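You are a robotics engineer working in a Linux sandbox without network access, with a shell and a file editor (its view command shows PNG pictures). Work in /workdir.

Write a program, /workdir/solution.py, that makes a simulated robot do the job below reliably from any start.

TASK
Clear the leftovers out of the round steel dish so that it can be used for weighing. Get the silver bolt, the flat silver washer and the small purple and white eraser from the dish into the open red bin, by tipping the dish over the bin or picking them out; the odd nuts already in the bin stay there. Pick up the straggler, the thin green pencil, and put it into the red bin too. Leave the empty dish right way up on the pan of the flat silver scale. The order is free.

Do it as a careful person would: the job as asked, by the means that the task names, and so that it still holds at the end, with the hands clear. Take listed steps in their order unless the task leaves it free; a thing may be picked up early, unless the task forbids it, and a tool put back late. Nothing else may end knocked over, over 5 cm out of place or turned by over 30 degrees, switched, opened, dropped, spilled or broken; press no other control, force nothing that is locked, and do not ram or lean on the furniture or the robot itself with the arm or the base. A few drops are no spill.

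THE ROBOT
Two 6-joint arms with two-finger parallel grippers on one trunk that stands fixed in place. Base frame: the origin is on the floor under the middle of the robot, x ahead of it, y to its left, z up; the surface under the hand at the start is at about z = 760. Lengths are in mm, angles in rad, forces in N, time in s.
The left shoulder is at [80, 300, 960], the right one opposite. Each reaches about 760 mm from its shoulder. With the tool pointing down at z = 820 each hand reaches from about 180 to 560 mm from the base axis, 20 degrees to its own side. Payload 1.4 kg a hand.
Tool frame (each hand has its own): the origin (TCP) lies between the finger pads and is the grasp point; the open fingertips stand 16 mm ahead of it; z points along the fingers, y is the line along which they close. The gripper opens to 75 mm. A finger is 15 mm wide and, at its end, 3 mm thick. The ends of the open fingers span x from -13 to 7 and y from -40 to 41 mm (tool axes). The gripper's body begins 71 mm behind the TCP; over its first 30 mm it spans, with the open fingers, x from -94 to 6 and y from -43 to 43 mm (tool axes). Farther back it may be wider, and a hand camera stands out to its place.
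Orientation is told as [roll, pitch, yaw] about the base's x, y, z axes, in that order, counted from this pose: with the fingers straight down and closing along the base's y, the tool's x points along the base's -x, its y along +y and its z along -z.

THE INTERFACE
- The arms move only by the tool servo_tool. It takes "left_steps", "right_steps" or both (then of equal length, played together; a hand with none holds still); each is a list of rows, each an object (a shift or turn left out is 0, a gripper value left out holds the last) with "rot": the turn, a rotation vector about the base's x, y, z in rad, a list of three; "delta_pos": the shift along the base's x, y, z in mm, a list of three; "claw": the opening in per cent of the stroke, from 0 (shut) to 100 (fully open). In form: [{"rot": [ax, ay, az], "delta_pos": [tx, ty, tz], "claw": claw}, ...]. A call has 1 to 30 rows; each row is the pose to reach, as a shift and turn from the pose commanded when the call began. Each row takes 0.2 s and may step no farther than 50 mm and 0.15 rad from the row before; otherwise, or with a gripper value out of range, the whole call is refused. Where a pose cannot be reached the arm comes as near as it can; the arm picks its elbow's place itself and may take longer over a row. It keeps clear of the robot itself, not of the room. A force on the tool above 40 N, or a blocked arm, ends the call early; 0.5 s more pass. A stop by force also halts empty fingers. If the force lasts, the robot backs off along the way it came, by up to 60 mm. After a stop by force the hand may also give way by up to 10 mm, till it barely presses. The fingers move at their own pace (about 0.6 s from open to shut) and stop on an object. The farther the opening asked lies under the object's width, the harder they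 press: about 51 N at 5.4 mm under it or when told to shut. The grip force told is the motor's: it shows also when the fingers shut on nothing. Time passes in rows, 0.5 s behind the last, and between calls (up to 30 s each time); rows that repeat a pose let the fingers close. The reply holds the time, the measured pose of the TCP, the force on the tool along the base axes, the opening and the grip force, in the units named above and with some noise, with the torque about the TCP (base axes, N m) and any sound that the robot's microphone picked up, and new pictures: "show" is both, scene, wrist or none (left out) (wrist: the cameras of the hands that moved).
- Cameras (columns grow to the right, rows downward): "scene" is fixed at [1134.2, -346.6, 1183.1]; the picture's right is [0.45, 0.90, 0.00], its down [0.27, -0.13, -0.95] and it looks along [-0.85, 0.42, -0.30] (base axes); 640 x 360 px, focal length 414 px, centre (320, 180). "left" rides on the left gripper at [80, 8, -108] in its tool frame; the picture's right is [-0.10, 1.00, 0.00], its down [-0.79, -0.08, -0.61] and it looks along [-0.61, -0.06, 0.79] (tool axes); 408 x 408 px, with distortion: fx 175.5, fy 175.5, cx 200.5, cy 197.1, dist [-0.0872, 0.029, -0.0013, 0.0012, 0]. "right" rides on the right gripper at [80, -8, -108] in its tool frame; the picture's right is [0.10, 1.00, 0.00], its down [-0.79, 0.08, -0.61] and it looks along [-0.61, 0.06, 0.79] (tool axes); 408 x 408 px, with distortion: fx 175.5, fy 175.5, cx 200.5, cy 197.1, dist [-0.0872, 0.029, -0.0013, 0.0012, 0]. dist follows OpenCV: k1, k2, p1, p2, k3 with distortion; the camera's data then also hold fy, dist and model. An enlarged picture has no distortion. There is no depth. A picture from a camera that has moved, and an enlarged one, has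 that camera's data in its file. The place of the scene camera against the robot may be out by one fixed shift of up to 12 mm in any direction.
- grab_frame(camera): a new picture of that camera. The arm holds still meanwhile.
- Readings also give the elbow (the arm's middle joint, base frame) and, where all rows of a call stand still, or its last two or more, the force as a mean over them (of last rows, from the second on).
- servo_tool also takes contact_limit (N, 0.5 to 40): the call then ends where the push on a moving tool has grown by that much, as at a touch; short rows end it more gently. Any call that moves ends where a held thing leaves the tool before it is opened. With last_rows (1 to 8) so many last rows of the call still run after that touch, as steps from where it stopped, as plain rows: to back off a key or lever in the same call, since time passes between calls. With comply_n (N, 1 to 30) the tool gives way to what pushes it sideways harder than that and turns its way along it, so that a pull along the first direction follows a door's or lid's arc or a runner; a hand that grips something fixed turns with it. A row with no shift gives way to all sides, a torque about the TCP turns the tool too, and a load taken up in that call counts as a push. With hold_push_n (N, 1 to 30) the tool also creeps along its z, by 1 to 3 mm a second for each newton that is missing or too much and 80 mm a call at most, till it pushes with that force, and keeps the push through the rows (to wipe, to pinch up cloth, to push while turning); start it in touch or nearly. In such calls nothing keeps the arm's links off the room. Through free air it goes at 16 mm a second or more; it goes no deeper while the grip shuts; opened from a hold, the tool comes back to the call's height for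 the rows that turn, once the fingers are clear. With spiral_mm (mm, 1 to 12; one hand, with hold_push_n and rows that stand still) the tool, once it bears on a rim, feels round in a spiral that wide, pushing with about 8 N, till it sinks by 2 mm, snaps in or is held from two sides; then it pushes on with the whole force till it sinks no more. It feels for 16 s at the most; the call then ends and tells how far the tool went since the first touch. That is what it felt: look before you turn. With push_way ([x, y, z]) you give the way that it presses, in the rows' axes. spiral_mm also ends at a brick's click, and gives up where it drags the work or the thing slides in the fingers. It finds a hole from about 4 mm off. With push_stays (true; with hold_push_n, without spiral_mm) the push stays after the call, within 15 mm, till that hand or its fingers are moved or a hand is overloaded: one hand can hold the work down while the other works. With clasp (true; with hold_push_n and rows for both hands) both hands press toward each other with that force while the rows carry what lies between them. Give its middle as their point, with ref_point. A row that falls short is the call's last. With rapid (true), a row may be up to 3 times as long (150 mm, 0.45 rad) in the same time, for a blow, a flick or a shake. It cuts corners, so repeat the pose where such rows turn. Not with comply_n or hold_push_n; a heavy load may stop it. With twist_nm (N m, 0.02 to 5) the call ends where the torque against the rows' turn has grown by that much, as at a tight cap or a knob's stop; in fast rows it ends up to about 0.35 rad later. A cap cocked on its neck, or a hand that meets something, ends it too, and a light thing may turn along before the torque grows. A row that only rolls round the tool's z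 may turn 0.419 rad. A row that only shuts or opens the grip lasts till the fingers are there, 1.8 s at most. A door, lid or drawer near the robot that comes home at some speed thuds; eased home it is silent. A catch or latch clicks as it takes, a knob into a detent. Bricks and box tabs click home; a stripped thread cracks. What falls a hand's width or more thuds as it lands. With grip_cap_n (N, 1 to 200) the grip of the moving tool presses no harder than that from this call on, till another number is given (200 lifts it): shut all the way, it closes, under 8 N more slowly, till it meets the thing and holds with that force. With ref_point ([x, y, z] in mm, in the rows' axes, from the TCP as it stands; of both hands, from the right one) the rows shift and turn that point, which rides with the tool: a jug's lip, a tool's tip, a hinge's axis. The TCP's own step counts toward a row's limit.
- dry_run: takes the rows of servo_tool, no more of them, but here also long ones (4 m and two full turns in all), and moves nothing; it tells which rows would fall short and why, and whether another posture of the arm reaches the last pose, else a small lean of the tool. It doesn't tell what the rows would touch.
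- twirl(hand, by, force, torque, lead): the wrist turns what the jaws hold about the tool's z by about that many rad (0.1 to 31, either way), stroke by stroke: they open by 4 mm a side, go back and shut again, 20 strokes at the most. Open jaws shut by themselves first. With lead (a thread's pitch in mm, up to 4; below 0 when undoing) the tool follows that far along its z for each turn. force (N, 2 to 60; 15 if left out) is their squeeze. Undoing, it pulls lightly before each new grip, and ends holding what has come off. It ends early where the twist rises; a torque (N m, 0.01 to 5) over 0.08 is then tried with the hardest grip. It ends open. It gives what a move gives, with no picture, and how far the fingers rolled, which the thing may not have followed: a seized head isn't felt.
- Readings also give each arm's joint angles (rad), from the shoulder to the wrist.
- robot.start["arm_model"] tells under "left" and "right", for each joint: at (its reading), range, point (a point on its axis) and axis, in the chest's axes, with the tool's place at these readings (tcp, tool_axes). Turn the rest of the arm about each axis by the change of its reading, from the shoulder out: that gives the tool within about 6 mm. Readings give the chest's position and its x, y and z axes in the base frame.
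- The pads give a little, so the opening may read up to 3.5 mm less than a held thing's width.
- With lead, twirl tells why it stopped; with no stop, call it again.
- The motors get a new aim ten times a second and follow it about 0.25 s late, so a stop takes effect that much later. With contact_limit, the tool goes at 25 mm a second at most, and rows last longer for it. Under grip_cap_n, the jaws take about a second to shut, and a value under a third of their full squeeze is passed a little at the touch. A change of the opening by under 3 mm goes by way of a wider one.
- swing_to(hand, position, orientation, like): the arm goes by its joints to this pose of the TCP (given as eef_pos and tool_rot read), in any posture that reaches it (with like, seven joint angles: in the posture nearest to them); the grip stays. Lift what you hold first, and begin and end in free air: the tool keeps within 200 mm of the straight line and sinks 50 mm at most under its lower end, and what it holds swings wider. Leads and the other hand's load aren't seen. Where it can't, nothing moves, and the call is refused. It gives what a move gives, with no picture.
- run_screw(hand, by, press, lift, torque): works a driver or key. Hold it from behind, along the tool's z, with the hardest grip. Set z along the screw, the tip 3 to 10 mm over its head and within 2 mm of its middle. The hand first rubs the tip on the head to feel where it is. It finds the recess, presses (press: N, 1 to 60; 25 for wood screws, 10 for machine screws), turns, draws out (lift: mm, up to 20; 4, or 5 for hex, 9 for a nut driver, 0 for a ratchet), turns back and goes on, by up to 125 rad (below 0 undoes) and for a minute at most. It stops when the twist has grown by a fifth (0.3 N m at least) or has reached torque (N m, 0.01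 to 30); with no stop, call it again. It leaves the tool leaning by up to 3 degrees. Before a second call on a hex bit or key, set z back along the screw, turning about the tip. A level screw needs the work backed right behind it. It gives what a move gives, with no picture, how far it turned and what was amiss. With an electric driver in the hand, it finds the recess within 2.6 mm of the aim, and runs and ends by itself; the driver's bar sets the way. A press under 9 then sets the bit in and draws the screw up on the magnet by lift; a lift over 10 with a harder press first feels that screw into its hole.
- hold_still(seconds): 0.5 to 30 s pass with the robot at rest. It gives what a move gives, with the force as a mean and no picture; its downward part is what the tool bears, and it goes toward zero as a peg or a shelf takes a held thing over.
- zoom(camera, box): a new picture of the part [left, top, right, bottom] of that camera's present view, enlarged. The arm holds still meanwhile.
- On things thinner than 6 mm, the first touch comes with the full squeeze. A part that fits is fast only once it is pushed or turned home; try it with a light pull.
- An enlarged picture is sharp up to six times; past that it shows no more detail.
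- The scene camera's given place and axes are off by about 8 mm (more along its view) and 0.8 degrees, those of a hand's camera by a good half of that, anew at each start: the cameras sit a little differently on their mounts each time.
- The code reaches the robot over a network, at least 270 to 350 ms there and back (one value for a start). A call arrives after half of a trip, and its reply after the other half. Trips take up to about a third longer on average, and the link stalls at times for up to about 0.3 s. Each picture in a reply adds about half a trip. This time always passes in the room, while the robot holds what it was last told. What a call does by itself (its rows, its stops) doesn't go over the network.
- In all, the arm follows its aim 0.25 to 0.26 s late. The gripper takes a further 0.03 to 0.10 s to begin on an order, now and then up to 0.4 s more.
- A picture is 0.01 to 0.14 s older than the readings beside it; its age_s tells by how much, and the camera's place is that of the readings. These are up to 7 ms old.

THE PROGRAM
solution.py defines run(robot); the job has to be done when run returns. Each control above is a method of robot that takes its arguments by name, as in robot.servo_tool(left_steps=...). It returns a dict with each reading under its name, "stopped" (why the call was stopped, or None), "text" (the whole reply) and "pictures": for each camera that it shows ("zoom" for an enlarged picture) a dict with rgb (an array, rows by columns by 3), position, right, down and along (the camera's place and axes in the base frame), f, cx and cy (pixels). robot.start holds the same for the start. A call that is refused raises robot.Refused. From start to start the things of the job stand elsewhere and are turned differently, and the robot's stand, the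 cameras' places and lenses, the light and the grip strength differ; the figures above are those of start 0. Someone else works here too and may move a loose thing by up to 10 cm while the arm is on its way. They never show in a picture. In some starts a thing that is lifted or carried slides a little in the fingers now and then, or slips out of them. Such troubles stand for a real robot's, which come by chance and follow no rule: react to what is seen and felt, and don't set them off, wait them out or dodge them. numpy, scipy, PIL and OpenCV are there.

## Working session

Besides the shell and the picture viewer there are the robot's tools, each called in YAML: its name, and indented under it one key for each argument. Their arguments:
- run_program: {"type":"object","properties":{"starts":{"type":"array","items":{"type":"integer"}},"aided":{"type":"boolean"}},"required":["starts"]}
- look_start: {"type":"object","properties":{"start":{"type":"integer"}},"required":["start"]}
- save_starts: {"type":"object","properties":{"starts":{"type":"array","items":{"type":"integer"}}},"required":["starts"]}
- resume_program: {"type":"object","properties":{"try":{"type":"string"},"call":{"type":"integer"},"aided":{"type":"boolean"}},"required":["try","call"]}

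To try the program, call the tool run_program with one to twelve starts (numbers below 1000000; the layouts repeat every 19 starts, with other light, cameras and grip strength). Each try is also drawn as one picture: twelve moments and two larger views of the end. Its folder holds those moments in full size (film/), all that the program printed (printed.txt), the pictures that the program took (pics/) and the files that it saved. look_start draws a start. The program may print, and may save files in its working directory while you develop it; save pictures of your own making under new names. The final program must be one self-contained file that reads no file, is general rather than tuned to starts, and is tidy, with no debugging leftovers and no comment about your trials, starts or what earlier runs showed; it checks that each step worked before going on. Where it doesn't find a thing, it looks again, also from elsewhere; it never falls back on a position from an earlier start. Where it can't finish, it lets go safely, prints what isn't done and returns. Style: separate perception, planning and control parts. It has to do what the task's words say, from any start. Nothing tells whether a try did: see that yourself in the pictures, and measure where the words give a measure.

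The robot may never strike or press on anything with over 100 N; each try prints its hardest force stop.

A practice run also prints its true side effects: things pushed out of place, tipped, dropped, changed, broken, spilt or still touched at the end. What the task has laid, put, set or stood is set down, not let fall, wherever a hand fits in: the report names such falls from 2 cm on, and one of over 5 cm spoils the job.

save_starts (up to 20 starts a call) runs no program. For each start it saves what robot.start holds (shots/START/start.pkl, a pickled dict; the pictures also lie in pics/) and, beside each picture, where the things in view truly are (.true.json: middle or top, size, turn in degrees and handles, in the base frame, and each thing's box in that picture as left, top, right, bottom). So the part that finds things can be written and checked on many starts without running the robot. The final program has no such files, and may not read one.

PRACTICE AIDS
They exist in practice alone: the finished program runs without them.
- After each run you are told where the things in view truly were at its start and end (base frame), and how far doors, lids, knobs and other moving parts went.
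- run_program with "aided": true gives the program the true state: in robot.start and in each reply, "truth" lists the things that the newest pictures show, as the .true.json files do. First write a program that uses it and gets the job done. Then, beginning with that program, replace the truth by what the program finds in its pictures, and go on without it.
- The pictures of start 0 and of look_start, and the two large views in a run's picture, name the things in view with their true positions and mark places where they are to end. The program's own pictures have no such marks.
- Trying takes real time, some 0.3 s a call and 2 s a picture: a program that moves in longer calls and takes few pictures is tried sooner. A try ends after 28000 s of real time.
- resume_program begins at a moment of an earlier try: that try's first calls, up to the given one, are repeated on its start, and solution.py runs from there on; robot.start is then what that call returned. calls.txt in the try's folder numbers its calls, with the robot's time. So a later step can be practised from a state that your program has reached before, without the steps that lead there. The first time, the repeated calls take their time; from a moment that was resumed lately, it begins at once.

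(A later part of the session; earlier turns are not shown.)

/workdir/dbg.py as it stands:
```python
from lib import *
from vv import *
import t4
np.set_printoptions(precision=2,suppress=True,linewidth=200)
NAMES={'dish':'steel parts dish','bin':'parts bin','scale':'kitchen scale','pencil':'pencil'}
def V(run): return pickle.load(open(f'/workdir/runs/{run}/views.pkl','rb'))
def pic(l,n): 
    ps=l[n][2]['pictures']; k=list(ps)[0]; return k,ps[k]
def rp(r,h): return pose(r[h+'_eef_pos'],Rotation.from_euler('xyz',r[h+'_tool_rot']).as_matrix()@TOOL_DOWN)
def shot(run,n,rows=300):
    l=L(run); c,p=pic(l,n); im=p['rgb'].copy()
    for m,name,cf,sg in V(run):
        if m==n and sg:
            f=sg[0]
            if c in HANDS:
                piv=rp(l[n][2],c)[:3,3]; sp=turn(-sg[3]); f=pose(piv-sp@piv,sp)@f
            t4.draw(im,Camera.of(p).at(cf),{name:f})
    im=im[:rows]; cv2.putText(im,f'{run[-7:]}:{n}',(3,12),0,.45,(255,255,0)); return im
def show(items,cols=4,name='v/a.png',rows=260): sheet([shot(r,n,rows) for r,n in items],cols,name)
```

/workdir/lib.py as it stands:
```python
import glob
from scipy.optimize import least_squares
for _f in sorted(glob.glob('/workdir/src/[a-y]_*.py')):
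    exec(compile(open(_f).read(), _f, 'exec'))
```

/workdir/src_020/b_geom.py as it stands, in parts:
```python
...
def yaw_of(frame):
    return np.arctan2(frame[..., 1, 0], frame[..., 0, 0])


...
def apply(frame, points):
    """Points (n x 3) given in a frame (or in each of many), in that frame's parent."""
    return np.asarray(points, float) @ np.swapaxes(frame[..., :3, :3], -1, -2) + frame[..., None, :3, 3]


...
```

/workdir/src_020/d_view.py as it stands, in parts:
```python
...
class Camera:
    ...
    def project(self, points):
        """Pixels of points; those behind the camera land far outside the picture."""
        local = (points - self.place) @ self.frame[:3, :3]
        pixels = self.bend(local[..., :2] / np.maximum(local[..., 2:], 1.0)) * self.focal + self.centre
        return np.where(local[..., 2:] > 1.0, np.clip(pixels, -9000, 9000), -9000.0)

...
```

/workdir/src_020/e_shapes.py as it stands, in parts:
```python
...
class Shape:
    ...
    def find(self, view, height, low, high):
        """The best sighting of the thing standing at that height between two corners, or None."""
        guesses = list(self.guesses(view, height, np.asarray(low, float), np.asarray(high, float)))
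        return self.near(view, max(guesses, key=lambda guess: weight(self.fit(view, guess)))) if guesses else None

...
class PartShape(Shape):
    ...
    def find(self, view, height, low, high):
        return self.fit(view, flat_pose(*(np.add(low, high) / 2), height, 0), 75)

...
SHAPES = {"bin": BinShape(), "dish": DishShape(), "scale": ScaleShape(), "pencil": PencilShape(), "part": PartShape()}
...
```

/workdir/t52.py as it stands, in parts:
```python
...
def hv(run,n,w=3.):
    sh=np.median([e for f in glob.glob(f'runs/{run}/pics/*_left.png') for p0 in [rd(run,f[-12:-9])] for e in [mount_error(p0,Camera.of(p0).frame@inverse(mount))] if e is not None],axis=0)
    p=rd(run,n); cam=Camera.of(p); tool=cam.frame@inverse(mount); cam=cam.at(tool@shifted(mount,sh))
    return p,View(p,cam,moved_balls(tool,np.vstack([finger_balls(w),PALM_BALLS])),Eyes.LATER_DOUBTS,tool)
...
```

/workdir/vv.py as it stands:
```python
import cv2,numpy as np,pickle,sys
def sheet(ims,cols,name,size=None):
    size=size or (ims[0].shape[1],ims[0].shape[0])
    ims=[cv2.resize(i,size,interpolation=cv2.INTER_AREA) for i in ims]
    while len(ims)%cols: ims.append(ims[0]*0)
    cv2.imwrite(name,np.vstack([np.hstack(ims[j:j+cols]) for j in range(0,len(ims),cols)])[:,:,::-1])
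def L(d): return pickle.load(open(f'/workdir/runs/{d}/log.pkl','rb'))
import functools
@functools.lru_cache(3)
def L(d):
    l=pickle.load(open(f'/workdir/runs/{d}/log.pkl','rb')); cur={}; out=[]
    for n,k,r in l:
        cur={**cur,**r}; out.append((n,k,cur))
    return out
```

run_program:
  starts: [110,111,112,113,114,115,116,117,118,119]

```text
start 110: the program ran to its end; ended at 230 s after 97 calls; force stops 0; side effects: none; picture: runs/020_start110/film.png
truly, at the start (base frame, mm): bolt middle [555.0, 146.0, 783.0], turned -90.0 degrees; parts bin middle [449.0, 403.0, 822.0], turned 163.0 degrees; eraser middle [487.0, 146.0, 780.0], turned -90.0 degrees; washer middle [523.0, 146.0, 775.0], turned -90.0 degrees; pencil middle [461.0, -25.0, 764.0], turned 8.0 degrees; steel parts dish middle [520.0, 146.0, 781.0], turned -90.0 degrees; kitchen scale pan top [518.0, -154.0, 778.0], turned -90.0 degrees; kitchen scale tare button middle [414.0, -209.0, 779.0], slid to -0.0 (shut 0.0, open 2.0); nut middle [474.0, 371.0, 768.0], turned -94.0 degrees; nut middle [421.0, 427.0, 768.0], turned -59.0 degrees; nut middle [456.0, 421.0, 768.0], turned -77.0 degrees; nut middle [488.0, 413.0, 768.0], turned -90.0 degrees; nut middle [435.0, 464.0, 768.0], turned -59.0 degrees; nut middle [468.0, 459.0, 768.0], turned -54.0 degrees; kitchen scale middle [500.0, -154.0, 769.0], turned -90.0 degrees; nut middle [496.0, 445.0, 768.0], turned -60.0 degrees
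truly, at the end (base frame, mm): bolt middle [475.0, 446.0, 772.0], turned -35.0 degrees; parts bin middle [449.0, 403.0, 822.0], turned 163.0 degrees; eraser middle [437.0, 406.0, 770.0], turned -117.0 degrees; washer middle [376.0, 322.0, 765.0], turned -160.0 degrees; pencil middle [467.0, 449.0, 803.0], turned 73.0 degrees; steel parts dish middle [535.0, -165.0, 799.0], turned 173.0 degrees; kitchen scale pan top [518.0, -154.0, 778.0], turned -90.0 degrees; nut middle [421.0, 428.0, 768.0], turned -59.0 degrees; nut middle [435.0, 464.0, 768.0], turned -59.0 degrees; nut middle [471.0, 465.0, 768.0], turned -52.0 degrees; nut middle [464.0, 417.0, 768.0], turned -65.0 degrees; nut middle [497.0, 446.0, 768.0], turned -60.0 degrees; nut middle [474.0, 371.0, 768.0], turned -94.0 degrees; nut middle [495.0, 410.0, 768.0], turned -107.0 degrees; kitchen scale tare button middle [414.0, -209.0, 779.0], slid to -0.0 (shut 0.0, open 2.0)
truly, parts that move: kitchen scale tare button slides from 0 (shut) to 2 (open) mm: -0 at the start, -0 to -0 on the way, -0 at the end; servo button slides from 0 (shut) to 4 (open) mm: -0 at the start, -0 to -0 on the way, -0 at the end

start 111: the program ran to its end; ended at 271 s after 106 calls; force stops 0; side effects: none; picture: runs/020_start111/film.png
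truly, at the start (base frame, mm): bolt middle [555.0, 164.0, 783.0], turned -90.0 degrees; parts bin middle [484.0, 479.0, 822.0], turned 147.0 degrees; eraser middle [487.0, 164.0, 780.0], turned -90.0 degrees; washer middle [523.0, 164.0, 775.0], turned -90.0 degrees; pencil middle [550.0, 42.0, 764.0], turned 6.0 degrees; steel parts dish middle [520.0, 164.0, 781.0], turned -90.0 degrees; kitchen scale pan top [518.0, -136.0, 778.0], turned -90.0 degrees; kitchen scale tare button middle [414.0, -191.0, 779.0], slid to -0.0 (shut 0.0, open 2.0); kitchen scale middle [500.0, -136.0, 769.0], turned -90.0 degrees; nut middle [496.0, 495.0, 768.0], turned -93.0 degrees; nut middle [524.0, 478.0, 768.0], turned -106.0 degrees; nut middle [463.0, 510.0, 768.0], turned -75.0 degrees; nut middle [541.0, 506.0, 768.0], turned -76.0 degrees; nut middle [517.0, 527.0, 768.0], turned -70.0 degrees; nut middle [488.0, 542.0, 768.0], turned -75.0 degrees; marker pen middle [665.0, 304.0, 769.0], turned -82.0 degrees
truly, at the end (base frame, mm): parts bin middle [484.0, 478.0, 822.0], turned 147.0 degrees; steel parts dish middle [517.0, -139.0, 799.0], turned -122.0 degrees; kitchen scale pan top [518.0, -136.0, 778.0], turned -90.0 degrees; kitchen scale tare button middle [414.0, -191.0, 779.0], slid to -0.0 (shut 0.0, open 2.0)
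truly, parts that move: kitchen scale tare button slides from 0 (shut) to 2 (open) mm: -0 at the start, -0 to -0 on the way, -0 at the end; run button slides from 0 (shut) to 4 (open) mm: -0 at the start, -0 to -0 on the way, -0 at the end; rig speed dial turns from -50 (shut) to 50 (open) degrees: -50 at the start, -50 to -50 on the way, -50 at the end; rig power switch turns from 0 (shut) to 90 (open) degrees: 0 at the start, 0 to 0 on the way, 0 at the end; flywheel guard turns from 0 (shut) to 92 (open) degrees: -0 at the start, -0 to -0 on the way, -0 at the end; flywheel turns from 0 (shut) to 360 (open) degrees: 0 at the start, 0 to 0 on the way, 0 at the end; servo button slides from 0 (shut) to 4 (open) mm: -0 at the start, -0 to -0 on the way, -0 at the end; upright button slides from 0 (shut) to 4 (open) mm: -0 at the start, -0 to -0 on the way, -0 at the end

start 112: the program ran to its end; ended at 373 s after 155 calls; force stops 0; side effects: none; picture: runs/020_start112/film.png
truly, at the start (base frame, mm): bolt middle [549.0, 10.0, 783.0], turned -90.0 degrees; parts bin middle [416.0, 260.0, 822.0], turned 34.0 degrees; eraser middle [481.0, 10.0, 780.0], turned -90.0 degrees; washer middle [517.0, 10.0, 775.0], turned -90.0 degrees; pencil middle [509.0, -108.0, 764.0], turned 166.0 degrees; steel parts dish middle [514.0, 10.0, 781.0], turned -90.0 degrees; kitchen scale pan top [512.0, -290.0, 778.0], turned -90.0 degrees; kitchen scale tare button middle [408.0, -345.0, 779.0], slid to -0.0 (shut 0.0, open 2.0); nut middle [376.0, 260.0, 768.0], turned 137.0 degrees; nut middle [426.0, 243.0, 768.0], turned 155.0 degrees; nut middle [453.0, 267.0, 768.0], turned 172.0 degrees; nut middle [399.0, 224.0, 768.0], turned 141.0 degrees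; kitchen scale middle [494.0, -290.0, 769.0], turned -90.0 degrees; nut middle [472.0, 233.0, 768.0], turned 172.0 degrees; nut middle [448.0, 211.0, 768.0], turned 177.0 degrees; nut middle [419.0, 197.0, 768.0], turned 171.0 degrees
truly, at the end (base frame, mm): bolt middle [361.0, 282.0, 770.0], turned 152.0 degrees; parts bin middle [416.0, 260.0, 822.0], turned 34.0 degrees; eraser middle [375.0, 346.0, 770.0], turned -150.0 degrees; washer middle [362.0, 313.0, 771.0], turned 37.0 degrees; steel parts dish middle [514.0, -294.0, 799.0], turned -170.0 degrees; kitchen scale pan top [512.0, -290.0, 778.0], turned -90.0 degrees; kitchen scale tare button middle [408.0, -345.0, 779.0], slid to -0.0 (shut 0.0, open 2.0); kitchen scale middle [494.0, -290.0, 769.0], turned -90.0 degrees
truly, parts that move: kitchen scale tare button slides from 0 (shut) to 2 (open) mm: -0 at the start, -0 to -0 on the way, -0 at the end; upright button slides from 0 (shut) to 4 (open) mm: -0 at the start, -0 to -0 on the way, -0 at the end; rig speed dial turns from -50 (shut) to 50 (open) degrees: -50 at the start, -50 to -50 on the way, -50 at the end; rig power switch turns from 0 (shut) to 90 (open) degrees: 0 at the start, 0 to 0 on the way, 0 at the end; run button slides from 0 (shut) to 4 (open) mm: -0 at the start, -0 to -0 on the way, -0 at the end; joint selector turns from -68 (shut) to 68 (open) degrees: -67.5 at the start, -67.5 to -67.5 on the way, -67.5 at the end; park button slides from 0 (shut) to 4 (open) mm: -0 at the start, -0 to -0 on the way, -0 at the end; jog minus button slides from 0 (shut) to 4 (open) mm: -0 at the start, -0 to -0 on the way, -0 at the end

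start 113: the program ran to its end; ended at 238 s after 99 calls; force stops 0; side effects: none; picture: runs/020_start113/film.png
truly, at the start (base frame, mm): bolt middle [555.0, 168.0, 783.0], turned -90.0 degrees; parts bin middle [480.0, 447.0, 822.0], turned 4.0 degrees; eraser middle [487.0, 168.0, 780.0], turned -90.0 degrees; washer middle [523.0, 168.0, 775.0], turned -90.0 degrees; pencil middle [432.0, 24.0, 764.0], turned -28.0 degrees; steel parts dish middle [520.0, 168.0, 781.0], turned -90.0 degrees; kitchen scale pan top [518.0, -132.0, 778.0], turned -90.0 degrees; kitchen scale tare button middle [414.0, -187.0, 779.0], slid to -0.0 (shut 0.0, open 2.0); kitchen scale middle [500.0, -132.0, 769.0], turned -90.0 degrees; marker pen middle [665.0, 308.0, 769.0], turned -82.0 degrees; marker pen middle [715.0, 298.0, 769.0], turned -94.0 degrees; park button middle [708.0, -604.0, 814.0], slid to -0.0 (shut 0.0, open 4.0); square peg middle [815.0, -157.0, 797.0], turned -85.0 degrees
truly, at the end (base frame, mm): bolt middle [420.0, 518.0, 770.0], turned 110.0 degrees; parts bin middle [480.0, 447.0, 822.0], turned 4.0 degrees; eraser middle [472.0, 537.0, 770.0], turned -3.0 degrees; washer middle [464.0, 510.0, 765.0], turned 112.0 degrees; pencil middle [503.0, 463.0, 768.0], turned 83.0 degrees; steel parts dish middle [530.0, -122.0, 799.0], turned 180.0 degrees; kitchen scale pan top [518.0, -132.0, 778.0], turned -90.0 degrees; nut middle [445.0, 468.0, 768.0], turned 107.0 degrees; nut middle [447.0, 424.0, 768.0], turned 111.0 degrees; nut middle [450.0, 391.0, 768.0], turned 141.0 degrees; nut middle [480.0, 428.0, 768.0], turned 124.0 degrees; nut middle [482.0, 389.0, 768.0], turned 146.0 degrees; nut middle [521.0, 435.0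, 768.0], turned 145.0 degrees; nut middle [515.0, 393.0, 768.0], turned 140.0 degrees; kitchen scale tare button middle [414.0, -187.0, 779.0], slid to -0.0 (shut 0.0, open 2.0)
truly, parts that move: kitchen scale tare button slides from 0 (shut) to 2 (open) mm: -0 at the start, -0 to -0 on the way, -0 at the end; park button slides from 0 (shut) to 4 (open) mm: -0 at the start, -0 to -0 on the way, -0 at the end; rig speed dial turns from -50 (shut) to 50 (open) degrees: -50 at the start, -50 to -50 on the way, -50 at the end; flywheel guard turns from 0 (shut) to 92 (open) degrees: -0 at the start, -0 to -0 on the way, -0 at the end; console power switch turns from 0 (shut) to 90 (open) degrees: 0 at the start, 0 to 0 on the way, 0 at the end; joint selector turns from -68 (shut) to 68 (open) degrees: -67.5 at the start, -67.5 to -67.5 on the way, -67.5 at the end; upright button slides from 0 (shut) to 4 (open) mm: -0 at the start, -0 to -0 on the way, -0 at the end; run button slides from 0 (shut) to 4 (open) mm: -0 at the start, -0 to -0 on the way, -0 at the end

start 114: the program ran to its end; ended at 256 s after 112 calls; force stops 0; side effects: none; picture: runs/020_start114/film.png
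truly, at the start (base frame, mm): bolt middle [555.0, 126.0, 783.0], turned -90.0 degrees; parts bin middle [475.0, 352.0, 822.0], turned -147.0 degrees; eraser middle [487.0, 126.0, 780.0], turned -90.0 degrees; washer middle [523.0, 126.0, 775.0], turned -90.0 degrees; pencil middle [509.0, -26.0, 764.0], turned 16.0 degrees; steel parts dish middle [520.0, 126.0, 781.0], turned -90.0 degrees; kitchen scale pan top [518.0, -174.0, 778.0], turned -90.0 degrees; kitchen scale tare button middle [414.0, -229.0, 779.0], slid to -0.0 (shut 0.0, open 2.0); kitchen scale middle [500.0, -174.0, 769.0], turned -90.0 degrees; marker pen middle [665.0, 266.0, 769.0], turned -82.0 degrees; marker pen middle [715.0, 256.0, 769.0], turned -94.0 degrees; park button middle [708.0, -604.0, 814.0], slid to -0.0 (shut 0.0, open 4.0); square peg middle [815.0, -199.0, 797.0], turned -85.0 degrees; joint selector middle [775.0, -528.0, 821.0], turned to -67.5 degrees (shut -68.0, open 68.0)
truly, at the end (base frame, mm): bolt middle [483.0, 270.0, 771.0], turned -116.0 degrees; parts bin middle [475.0, 352.0, 822.0], turned -147.0 degrees; eraser middle [509.0, 253.0, 775.0], turned -145.0 degrees; washer middle [505.0, 273.0, 765.0], turned 19.0 degrees; pencil middle [475.0, 353.0, 774.0], turned -55.0 degrees; steel parts dish middle [519.0, -174.0, 799.0], turned -174.0 degrees; nut middle [419.0, 381.0, 768.0], turned -9.0 degrees; nut middle [445.0, 402.0, 768.0], turned -5.0 degrees; nut middle [474.0, 415.0, 768.0], turned -11.0 degrees; nut middle [466.0, 369.0, 768.0], turned -27.0 degrees; nut middle [493.0, 388.0, 768.0], turned -40.0 degrees; kitchen scale tare button middle [414.0, -229.0, 779.0], slid to -0.0 (shut 0.0, open 2.0); nut middle [515.0, 351.0, 768.0],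 turned -44.0 degrees
truly, parts that move: kitchen scale tare button slides from 0 (shut) to 2 (open) mm: -0 at the start, -0 to -0 on the way, -0 at the end; park button slides from 0 (shut) to 4 (open) mm: -0 at the start, -0 to -0 on the way, -0 at the end; joint selector turns from -68 (shut) to 68 (open) degrees: -67.5 at the start, -67.5 to -67.5 on the way, -67.5 at the end; servo button slides from 0 (shut) to 4 (open) mm: -0 at the start, -0 to -0 on the way, -0 at the end; console power switch turns from 0 (shut) to 90 (open) degrees: 0 at the start, 0 to 0 on the way, 0 at the end; upright button slides from 0 (shut) to 4 (open) mm: -0 at the start, -0 to -0 on the way, -0 at the end

start 115: the program ran to its end; ended at 242 s after 98 calls; force stops 0; side effects: none; picture: runs/020_start115/film.png
truly, at the start (base frame, mm): bolt middle [555.0, 180.0, 783.0], turned -90.0 degrees; parts bin middle [483.0, 402.0, 822.0], turned 1.0 degrees; eraser middle [487.0, 180.0, 780.0], turned -90.0 degrees; washer middle [523.0, 180.0, 775.0], turned -90.0 degrees; pencil middle [426.0, 14.0, 764.0], turned 159.0 degrees; steel parts dish middle [520.0, 180.0, 781.0], turned -90.0 degrees; kitchen scale pan top [518.0, -120.0, 778.0], turned -90.0 degrees; kitchen scale tare button middle [414.0, -175.0, 779.0], slid to -0.0 (shut 0.0, open 2.0); kitchen scale middle [500.0, -120.0, 769.0], turned -90.0 degrees; marker pen middle [665.0, 320.0, 769.0], turned -82.0 degrees; run button middle [708.0, -552.0, 814.0], slid to -0.0 (shut 0.0, open 4.0); console power switch middle [779.0, -455.0, 821.0], turned to 0.0 degrees (shut 0.0, open 90.0); marker pen middle [715.0, 310.0, 769.0], turned -94.0 degrees; park button middle [708.0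, -604.0, 814.0], slid to -0.0 (shut 0.0, open 4.0); joint selector middle [775.0, -528.0, 821.0], turned to -67.5 degrees (shut -68.0, open 68.0)
truly, at the end (base frame, mm): bolt middle [517.0, 448.0, 770.0], turned 7.0 degrees; parts bin middle [481.0, 402.0, 822.0], turned 2.0 degrees; eraser middle [451.0, 449.0, 772.0], turned -44.0 degrees; washer middle [451.0, 465.0, 765.0], turned -71.0 degrees; pencil middle [488.0, 395.0, 775.0], turned -86.0 degrees; steel parts dish middle [520.0, -108.0, 799.0], turned 161.0 degrees; nut middle [447.0, 423.0, 768.0], turned 105.0 degrees; nut middle [448.0, 381.0, 768.0], turned 108.0 degrees; nut middle [449.0, 347.0, 768.0], turned 138.0 degrees; nut middle [480.0, 383.0, 768.0], turned 122.0 degrees; nut middle [481.0, 344.0, 768.0], turned 144.0 degrees; nut middle [516.0, 388.0, 768.0], turned 139.0 degrees; nut middle [514.0, 349.0, 768.0], turned 140.0 degrees; kitchen scale tare button middle [414.0, -175.0, 779.0], slid to -0.0 (shut 0.0, open 2.0)
truly, parts that move: kitchen scale tare button slides from 0 (shut) to 2 (open) mm: -0 at the start, -0 to -0 on the way, -0 at the end; run button slides from 0 (shut) to 4 (open) mm: -0 at the start, -0 to -0 on the way, -0 at the end; console power switch turns from 0 (shut) to 90 (open) degrees: 0 at the start, 0 to 0 on the way, 0 at the end; park button slides from 0 (shut) to 4 (open) mm: -0 at the start, -0 to -0 on the way, -0 at the end; joint selector turns from -68 (shut) to 68 (open) degrees: -67.5 at the start, -67.5 to -67.5 on the way, -67.5 at the end; rig speed dial turns from -50 (shut) to 50 (open) degrees: -50 at the start, -50 to -50 on the way, -50 at the end; rig power switch turns from 0 (shut) to 90 (open) degrees: 0 at the start, 0 to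 0 on the way, 0 at the end; servo button slides from 0 (shut) to 4 (open) mm: -0 at the start, -0 to -0 on the way, -0 at the end

start 116: the program ran to its end; ended at 350 s after 153 calls; force stops 0; side effects: none; picture: runs/020_start116/film.png
truly, at the start (base frame, mm): bolt middle [594.0, 60.0, 783.0], turned -90.0 degrees; parts bin middle [448.0, 322.0, 822.0], turned -25.0 degrees; eraser middle [526.0, 60.0, 780.0], turned -90.0 degrees; washer middle [562.0, 60.0, 775.0], turned -90.0 degrees; pencil middle [509.0, -41.0, 764.0], turned 2.0 degrees; steel parts dish middle [559.0, 60.0, 781.0], turned -90.0 degrees; kitchen scale pan top [557.0, -240.0, 778.0], turned -90.0 degrees; nut middle [395.0, 287.0, 768.0], turned 112.0 degrees; nut middle [408.0, 318.0, 768.0], turned 82.0 degrees; kitchen scale tare button middle [453.0, -295.0, 779.0], slid to -0.0 (shut 0.0, open 2.0); nut middle [422.0, 269.0, 768.0], turned 118.0 degrees; nut middle [439.0, 305.0, 768.0], turned 95.0 degrees; nut middle [427.0, 357.0, 768.0], turned 78.0 degrees; nut middle [453.0, 260.0, 768.0], turned 113.0 degrees; nut middle [473.0, 294.0, 768.0], turned 113.0 degrees; kitchen scale middle [539.0, -240.0, 769.0], turned -90.0 degrees
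truly, at the end (base frame, mm): bolt middle [486.0, 354.0, 770.0], turned -67.0 degrees; parts bin middle [448.0, 322.0, 822.0], turned -25.0 degrees; eraser middle [441.0, 407.0, 775.0], turned 41.0 degrees; washer middle [503.0, 404.0, 765.0], turned 124.0 degrees; pencil middle [431.0, 301.0, 777.0], turned 58.0 degrees; steel parts dish middle [556.0, -240.0, 799.0], turned 153.0 degrees; kitchen scale pan top [557.0, -240.0, 778.0], turned -90.0 degrees; nut middle [427.0, 357.0, 768.0], turned 78.0 degrees; nut middle [408.0, 318.0, 768.0], turned 82.0 degrees; nut middle [395.0, 287.0, 768.0], turned 112.0 degrees; nut middle [438.0, 305.0, 768.0], turned 96.0 degrees; nut middle [422.0, 270.0, 768.0], turned 118.0 degrees; kitchen scale tare button middle [453.0, -295.0, 779.0], slid to -0.0 (shut 0.0, open 2.0); nut middle [473.0, 294.0, 768.0], turned 113.0 degrees; nut middle [453.0, 260.0, 768.0], turned 113.0 degrees
truly, parts that move: kitchen scale tare button slides from 0 (shut) to 2 (open) mm: -0 at the start, -0 to -0 on the way, -0 at the end; servo button slides from 0 (shut) to 4 (open) mm: -0 at the start, -0 to -0 on the way, -0 at the end; upright button slides from 0 (shut) to 4 (open) mm: -0 at the start, -0 to -0 on the way, -0 at the end; console power switch turns from 0 (shut) to 90 (open) degrees: 0 at the start, 0 to 0 on the way, 0 at the end; run button slides from 0 (shut) to 4 (open) mm: -0 at the start, -0 to -0 on the way, -0 at the end
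setback: the dish has slid in the fingers

start 117: the program ran to its end; ended at 268 s after 116 calls; force stops 0; side effects: none; picture: runs/020_start117/film.png
truly, at the start (base frame, mm): bolt middle [586.0, 110.0, 783.0], turned -90.0 degrees; parts bin middle [492.0, 378.0, 822.0], turned -125.0 degrees; eraser middle [518.0, 110.0, 780.0], turned -90.0 degrees; washer middle [554.0, 110.0, 775.0], turned -90.0 degrees; pencil middle [529.0, -41.0, 764.0], turned 8.0 degrees; steel parts dish middle [551.0, 110.0, 781.0], turned -90.0 degrees; kitchen scale pan top [549.0, -190.0, 778.0], turned -90.0 degrees; kitchen scale tare button middle [445.0, -245.0, 779.0], slid to -0.0 (shut 0.0, open 2.0); kitchen scale middle [531.0, -190.0, 769.0], turned -90.0 degrees; servo button middle [708.0, -400.0, 814.0], slid to -0.0 (shut 0.0, open 4.0); console power switch middle [779.0, -405.0, 821.0], turned to 0.0 degrees (shut 0.0, open 90.0); park button middle [708.0, -554.0, 814.0], slid to -0.0 (shut 0.0, open 4.0); marker pen middle [696.0, 250.0, 769.0], turned -82.0 degrees; joint selector middle [775.0, -478.0, 821.0], turned to -67.5 degrees (shut -68.0, open 68.0); jog minus button middle [765.0, -548.0, 814.0], slid to -0.0 (shut 0.0, open 4.0)
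truly, at the end (base frame, mm): bolt middle [507.0, 326.0, 773.0], turned -67.0 degrees; parts bin middle [492.0, 378.0, 822.0], turned -125.0 degrees; eraser middle [565.0, 369.0, 770.0], turned 117.0 degrees; pencil middle [485.0, 406.0, 773.0], turned -44.0 degrees; steel parts dish middle [552.0, -187.0, 799.0], turned -151.0 degrees; kitchen scale pan top [549.0, -190.0, 778.0], turned -90.0 degrees; nut middle [430.0, 383.0, 768.0], turned 13.0 degrees; nut middle [445.0, 413.0, 768.0], turned 18.0 degrees; nut middle [466.0, 436.0, 768.0], turned 12.0 degrees; nut middle [477.0, 390.0, 768.0], turned -4.0 degrees; nut middle [494.0, 418.0, 768.0], turned -18.0 degrees; kitchen scale tare button middle [445.0, -245.0, 779.0], slid to -0.0 (shut 0.0, open 2.0); nut middle [529.0, 394.0, 768.0], turned -21.0 degrees
truly, parts that move: kitchen scale tare button slides from 0 (shut) to 2 (open) mm: -0 at the start, -0 to -0 on the way, -0 at the end; servo button slides from 0 (shut) to 4 (open) mm: -0 at the start, -0 to -0 on the way, -0 at the end; console power switch turns from 0 (shut) to 90 (open) degrees: 0 at the start, 0 to 0 on the way, 0 at the end; park button slides from 0 (shut) to 4 (open) mm: -0 at the start, -0 to -0 on the way, -0 at the end; joint selector turns from -68 (shut) to 68 (open) degrees: -67.5 at the start, -67.5 to -67.5 on the way, -67.5 at the end; jog minus button slides from 0 (shut) to 4 (open) mm: -0 at the start, -0 to -0 on the way, -0 at the end; rig speed dial turns from -50 (shut) to 50 (open) degrees: -50 at the start, -50 to -50 on the way, -50 at the end; rig power switch turns from 0 (shut) to 90 (open) degrees: 0 at the start, 0 to 0 on the way, 0 at the end

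start 118: the program ran to its end; ended at 280 s after 116 calls; force stops 0; side effects: none; picture: runs/020_start118/film.png
truly, at the start (base frame, mm): bolt middle [505.0, 228.0, 783.0], turned -90.0 degrees; parts bin middle [411.0, 496.0, 822.0], turned 122.0 degrees; eraser middle [437.0, 228.0, 780.0], turned -90.0 degrees; washer middle [473.0, 228.0, 775.0], turned -90.0 degrees; pencil middle [411.0, 75.0, 764.0], turned 29.0 degrees; steel parts dish middle [470.0, 228.0, 781.0], turned -90.0 degrees; kitchen scale pan top [468.0, -72.0, 778.0], turned -90.0 degrees; nut middle [409.0, 456.0, 768.0], turned -135.0 degrees; kitchen scale tare button middle [364.0, -127.0, 779.0], slid to -0.0 (shut 0.0, open 2.0); nut middle [447.0, 478.0, 768.0], turned -131.0 degrees; nut middle [428.0, 505.0, 768.0], turned -118.0 degrees; nut middle [474.0, 496.0, 768.0], turned -102.0 degrees; marker pen middle [615.0, 368.0, 769.0], turned -82.0 degrees; kitchen scale middle [450.0, -72.0, 769.0], turned -90.0 degrees; nut middle [406.0, 533.0, 768.0], turned -101.0 degrees; nut middle [462.0, 526.0, 768.0], turned -96.0 degrees
truly, at the end (base frame, mm): bolt middle [330.0, 434.0, 770.0], turned 129.0 degrees; parts bin middle [410.0, 497.0, 822.0], turned 122.0 degrees; eraser middle [320.0, 498.0, 770.0], turned 40.0 degrees; washer middle [366.0, 520.0, 765.0], turned 84.0 degrees; pencil middle [416.0, 494.0, 775.0], turned 64.0 degrees; steel parts dish middle [483.0, -57.0, 799.0], turned 163.0 degrees; kitchen scale pan top [468.0, -72.0, 778.0], turned -90.0 degrees; nut middle [405.0, 533.0, 768.0], turned -101.0 degrees; nut middle [412.0, 453.0, 768.0], turned -129.0 degrees; nut middle [428.0, 505.0, 768.0], turned -118.0 degrees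; nut middle [446.0, 478.0, 768.0], turned -132.0 degrees; nut middle [440.0, 551.0, 768.0], turned -101.0 degrees; nut middle [461.0, 526.0, 768.0], turned -96.0 degrees; nut middle [474.0, 496.0, 768.0], turned -102.0 degrees
truly, parts that move: kitchen scale tare button slides from 0 (shut) to 2 (open) mm: -0 at the start, -0 to -0 on the way, -0 at the end; servo button slides from 0 (shut) to 4 (open) mm: -0 at the start, -0 to -0 on the way, -0 at the end; upright button slides from 0 (shut) to 4 (open) mm: -0 at the start, -0 to -0 on the way, -0 at the end; rig speed dial turns from -50 (shut) to 50 (open) degrees: -50 at the start, -50 to -50 on the way, -50 at the end
setback: the dish has slid in the fingers

start 119: the program ran to its end; ended at 281 s after 117 calls; force stops 0; side effects: none; picture: runs/020_start119/film.png
truly, at the start (base frame, mm): bolt middle [555.0, 33.0, 783.0], turned -90.0 degrees; parts bin middle [459.0, 374.0, 822.0], turned -153.0 degrees; eraser middle [487.0, 33.0, 780.0], turned -90.0 degrees; washer middle [523.0, 33.0, 775.0], turned -90.0 degrees; pencil middle [497.0, -125.0, 764.0], turned 159.0 degrees; steel parts dish middle [520.0, 33.0, 781.0], turned -90.0 degrees; kitchen scale pan top [518.0, -267.0, 778.0], turned -90.0 degrees; kitchen scale tare button middle [414.0, -322.0, 779.0], slid to -0.0 (shut 0.0, open 2.0); kitchen scale middle [500.0, -267.0, 769.0], turned -90.0 degrees; marker pen middle [665.0, 173.0, 769.0], turned -82.0 degrees; run button middle [708.0, -552.0, 814.0], slid to -0.0 (shut 0.0, open 4.0); square peg middle [815.0, -292.0, 797.0], turned -85.0 degrees; park button middle [708.0, -604.0, 814.0], slid to -0.0 (shut 0.0, open 4.0); square peg middle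 [823.0, -222.0, 797.0], turned -92.0 degrees; joint selector middle [775.0, -528.0, 821.0], turned to -67.5 degrees (shut -68.0, open 68.0); marker pen middle [715.0, 163.0, 769.0], turned -94.0 degrees
truly, at the end (base frame, mm): bolt middle [498.0, 301.0, 773.0], turned -6.0 degrees; parts bin middle [459.0, 374.0, 822.0], turned -153.0 degrees; eraser middle [439.0, 286.0, 770.0], turned 117.0 degrees; washer middle [456.0, 306.0, 765.0], turned -108.0 degrees; pencil middle [464.0, 402.0, 768.0], turned 110.0 degrees; steel parts dish middle [521.0, -276.0, 799.0], turned -137.0 degrees; kitchen scale pan top [518.0, -267.0, 778.0], turned -90.0 degrees; nut middle [407.0, 408.0, 768.0], turned -15.0 degrees; nut middle [434.0, 427.0, 768.0], turned -11.0 degrees; nut middle [422.0, 372.0, 768.0], turned -16.0 degrees; nut middle [464.0, 437.0, 768.0], turned -17.0 degrees; nut middle [452.0, 392.0, 768.0], turned -33.0 degrees; kitchen scale tare button middle [414.0, -322.0, 779.0], slid to -0.0 (shut 0.0, open 2.0); nut middle [480.0, 408.0, 768.0], turned -46.0 degrees; nut middle [499.0, 368.0, 768.0], turned -50.0 degrees; kitchen scale middle [500.0, -267.0, 769.0], turned -90.0 degrees
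truly, parts that move: kitchen scale tare button slides from 0 (shut) to 2 (open) mm: -0 at the start, -0 to -0 on the way, -0 at the end; run button slides from 0 (shut) to 4 (open) mm: -0 at the start, -0 to -0 on the way, -0 at the end; park button slides from 0 (shut) to 4 (open) mm: -0 at the start, -0 to -0 on the way, -0 at the end; joint selector turns from -68 (shut) to 68 (open) degrees: -67.5 at the start, -67.5 to -67.5 on the way, -67.5 at the end; flywheel guard turns from 0 (shut) to 92 (open) degrees: -0 at the start, -0 to -0 on the way, -0 at the end; flywheel turns from 0 (shut) to 360 (open) degrees: 0 at the start, 0 to 0 on the way, 0 at the end; rig speed dial turns from -50 (shut) to 50 (open) degrees: -50 at the start, -50 to -50 on the way, -50 at the end; jog minus button slides from 0 (shut) to 4 (open) mm: -0 at the start, -0 to -0 on the way, -0 at the end
```

```bash
cd /workdir && python binv.py 020_start110 449 403 163 020_start111 484 478 147 020_start112 416 260 34 020_start117 492 378 -125; ls runs/020_start110/pics/*.png | xargs -n1 basename | tr '\n' ' '
```

```text
000_left.png 000_right.png 000_scene.png 006_scene.png 009_left.png 011_left.png 014_left.png 016_left.png 025_left.png 029_left.png 041_left.png 044_left.png 047_left.png 050_left.png 053_left.png 055_left.png 058_left.png 068_left.png 070_left.png 071_left.png 074_left.png 076_left.png 079_left.png 083_left.png 084_left.png 094_left.png 096_left.png 097_left.png 106_left.png 108_left.png 112_scene.png 115_left.png 117_left.png 120_left.png 
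```

View /workdir/v/a.png

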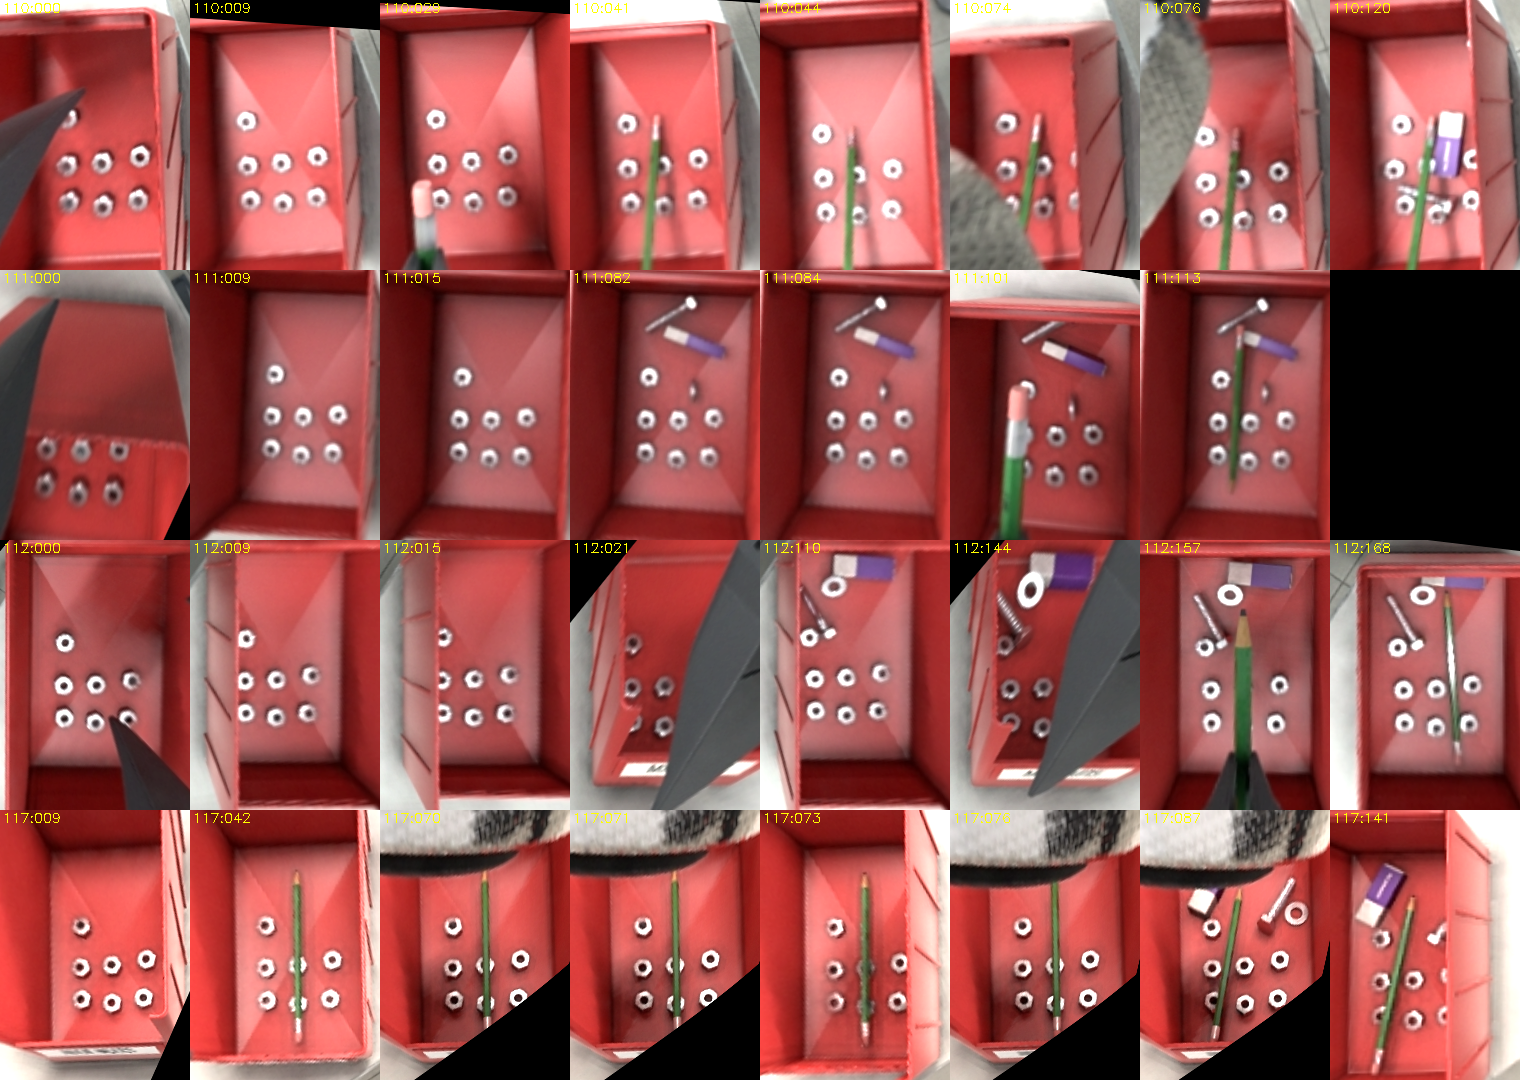

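```bash
cd /workdir && python - <<'E'
from lib import *
from vv import *
ims=[]
for f in ['014','016','025','029','041','120']:
    im=cv2.imread(f'runs/020_start110/pics/{f}_left.png')[:,:,::-1].copy(); cv2.putText(im,f,(3,14),0,.5,(255,255,0)); ims.append(im)
sheet(ims,3,'v/a.png')
E
sed -n 9,36p runs/020_start110/calls.txt | tr '\n' ';'
```

```text
9 29.2 s grab_frame;10 41.1 s servo_tool;11 41.4 s grab_frame;12 43.4 s servo_tool;13 43.7 s grab_frame;14 45.5 s servo_tool;15 46.8 s servo_tool;16 48.0 s servo_tool;17 49.2 s servo_tool;18 51.4 s servo_tool;19 53.4 s servo_tool;20 53.7 s grab_frame;21 56.1 s servo_tool;22 61.1 s servo_tool;23 61.4 s grab_frame;24 63.9 s servo_tool;25 65.7 s servo_tool;26 67.3 s servo_tool;27 68.7 s servo_tool;28 70.1 s servo_tool;29 72.1 s servo_tool;30 74.5 s servo_tool;31 76.7 s servo_tool;32 78.8 s servo_tool;33 79.1 s grab_frame;34 82.8 s servo_tool;35 83.1 s grab_frame;36 89.0 s servo_tool;
```

View /workdir/v/a.png

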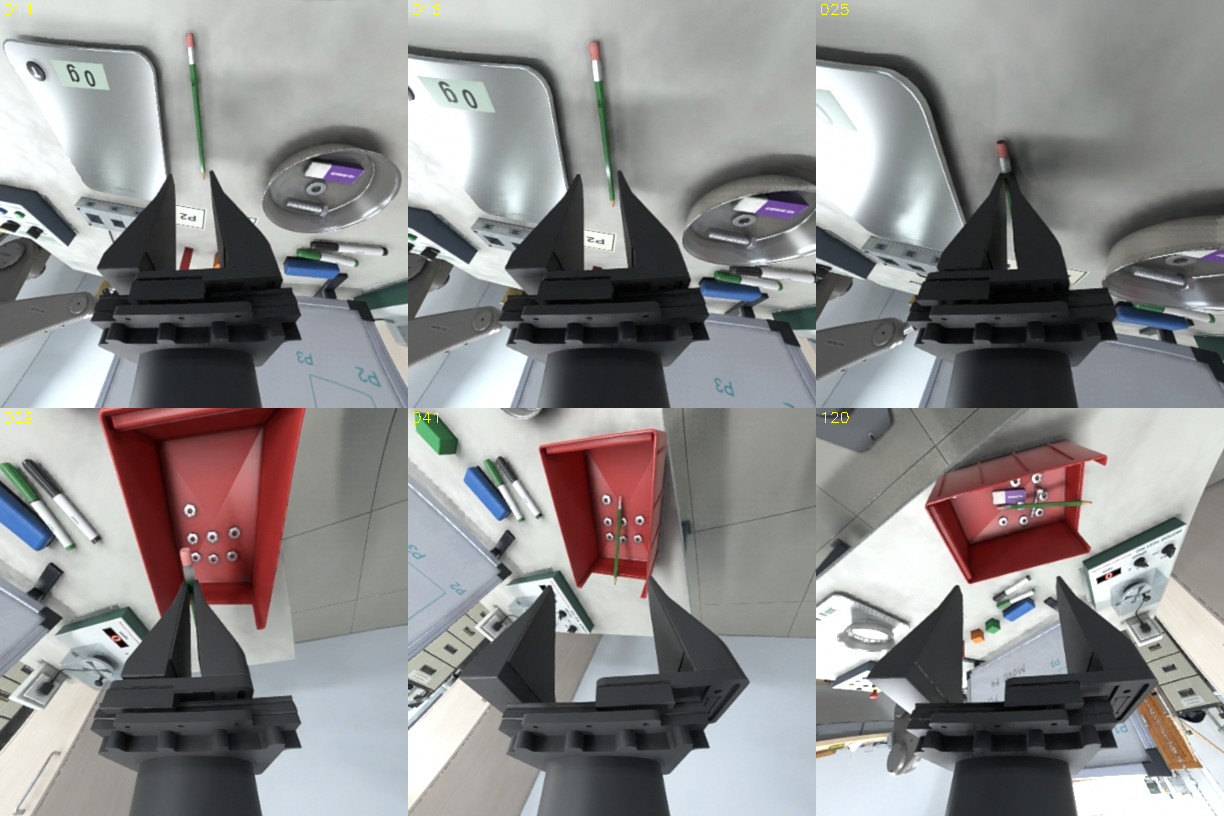

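```bash
cd /workdir && cat > t54.py <<'E'
from t52 import *
run='020_start110'; ims=[]
for n,w in(('011',75),('014',28),('016',28),('025',6)):
    p,v=hv(run,n,w); tips=apply(v.tool,[(0,0,16)])[0]
    z=tips[2] if w<10 else 762
    s=SHAPES['pencil'].find(v,z,(330,-155),(590,105)); print(n,tips.round(),s and (s.frame[:3,3].round(),np.degrees(yaw_of(s.frame)).round(),round(s.support,2),s.seen,round(s.weight,2)))
    im=p['rgb'].copy(); im[(v.free==0)]//=2; im[(v.green>.085)&(v.free>0)]=(0,255,0)
    if s:
        for q in v.camera.project(apply(s.frame,[(-86,0,4),(0,0,4),(86,0,4)])): cv2.circle(im,tuple(int(x) for x in q),3,(255,0,255))
    ims.append(cv2.resize(im[:290,120:280],None,fx=2,fy=2))
sheet(ims,4,'v/a.png')
E
python t54.py
```

```text
011 [468.  59. 886.] (array([468., -24., 762.]), np.float64(11.0), np.float64(0.99), 1.0, np.float64(0.99))
014 [456. -17. 871.] (array([461., -33., 762.]), np.float64(11.0), np.float64(0.99), 0.5, np.float64(0.7))
016 [454. -29. 817.] (array([459., -33., 762.]), np.float64(11.0), np.float64(0.97), 0.5, np.float64(0.69))
025 [463. -33. 766.] None
```

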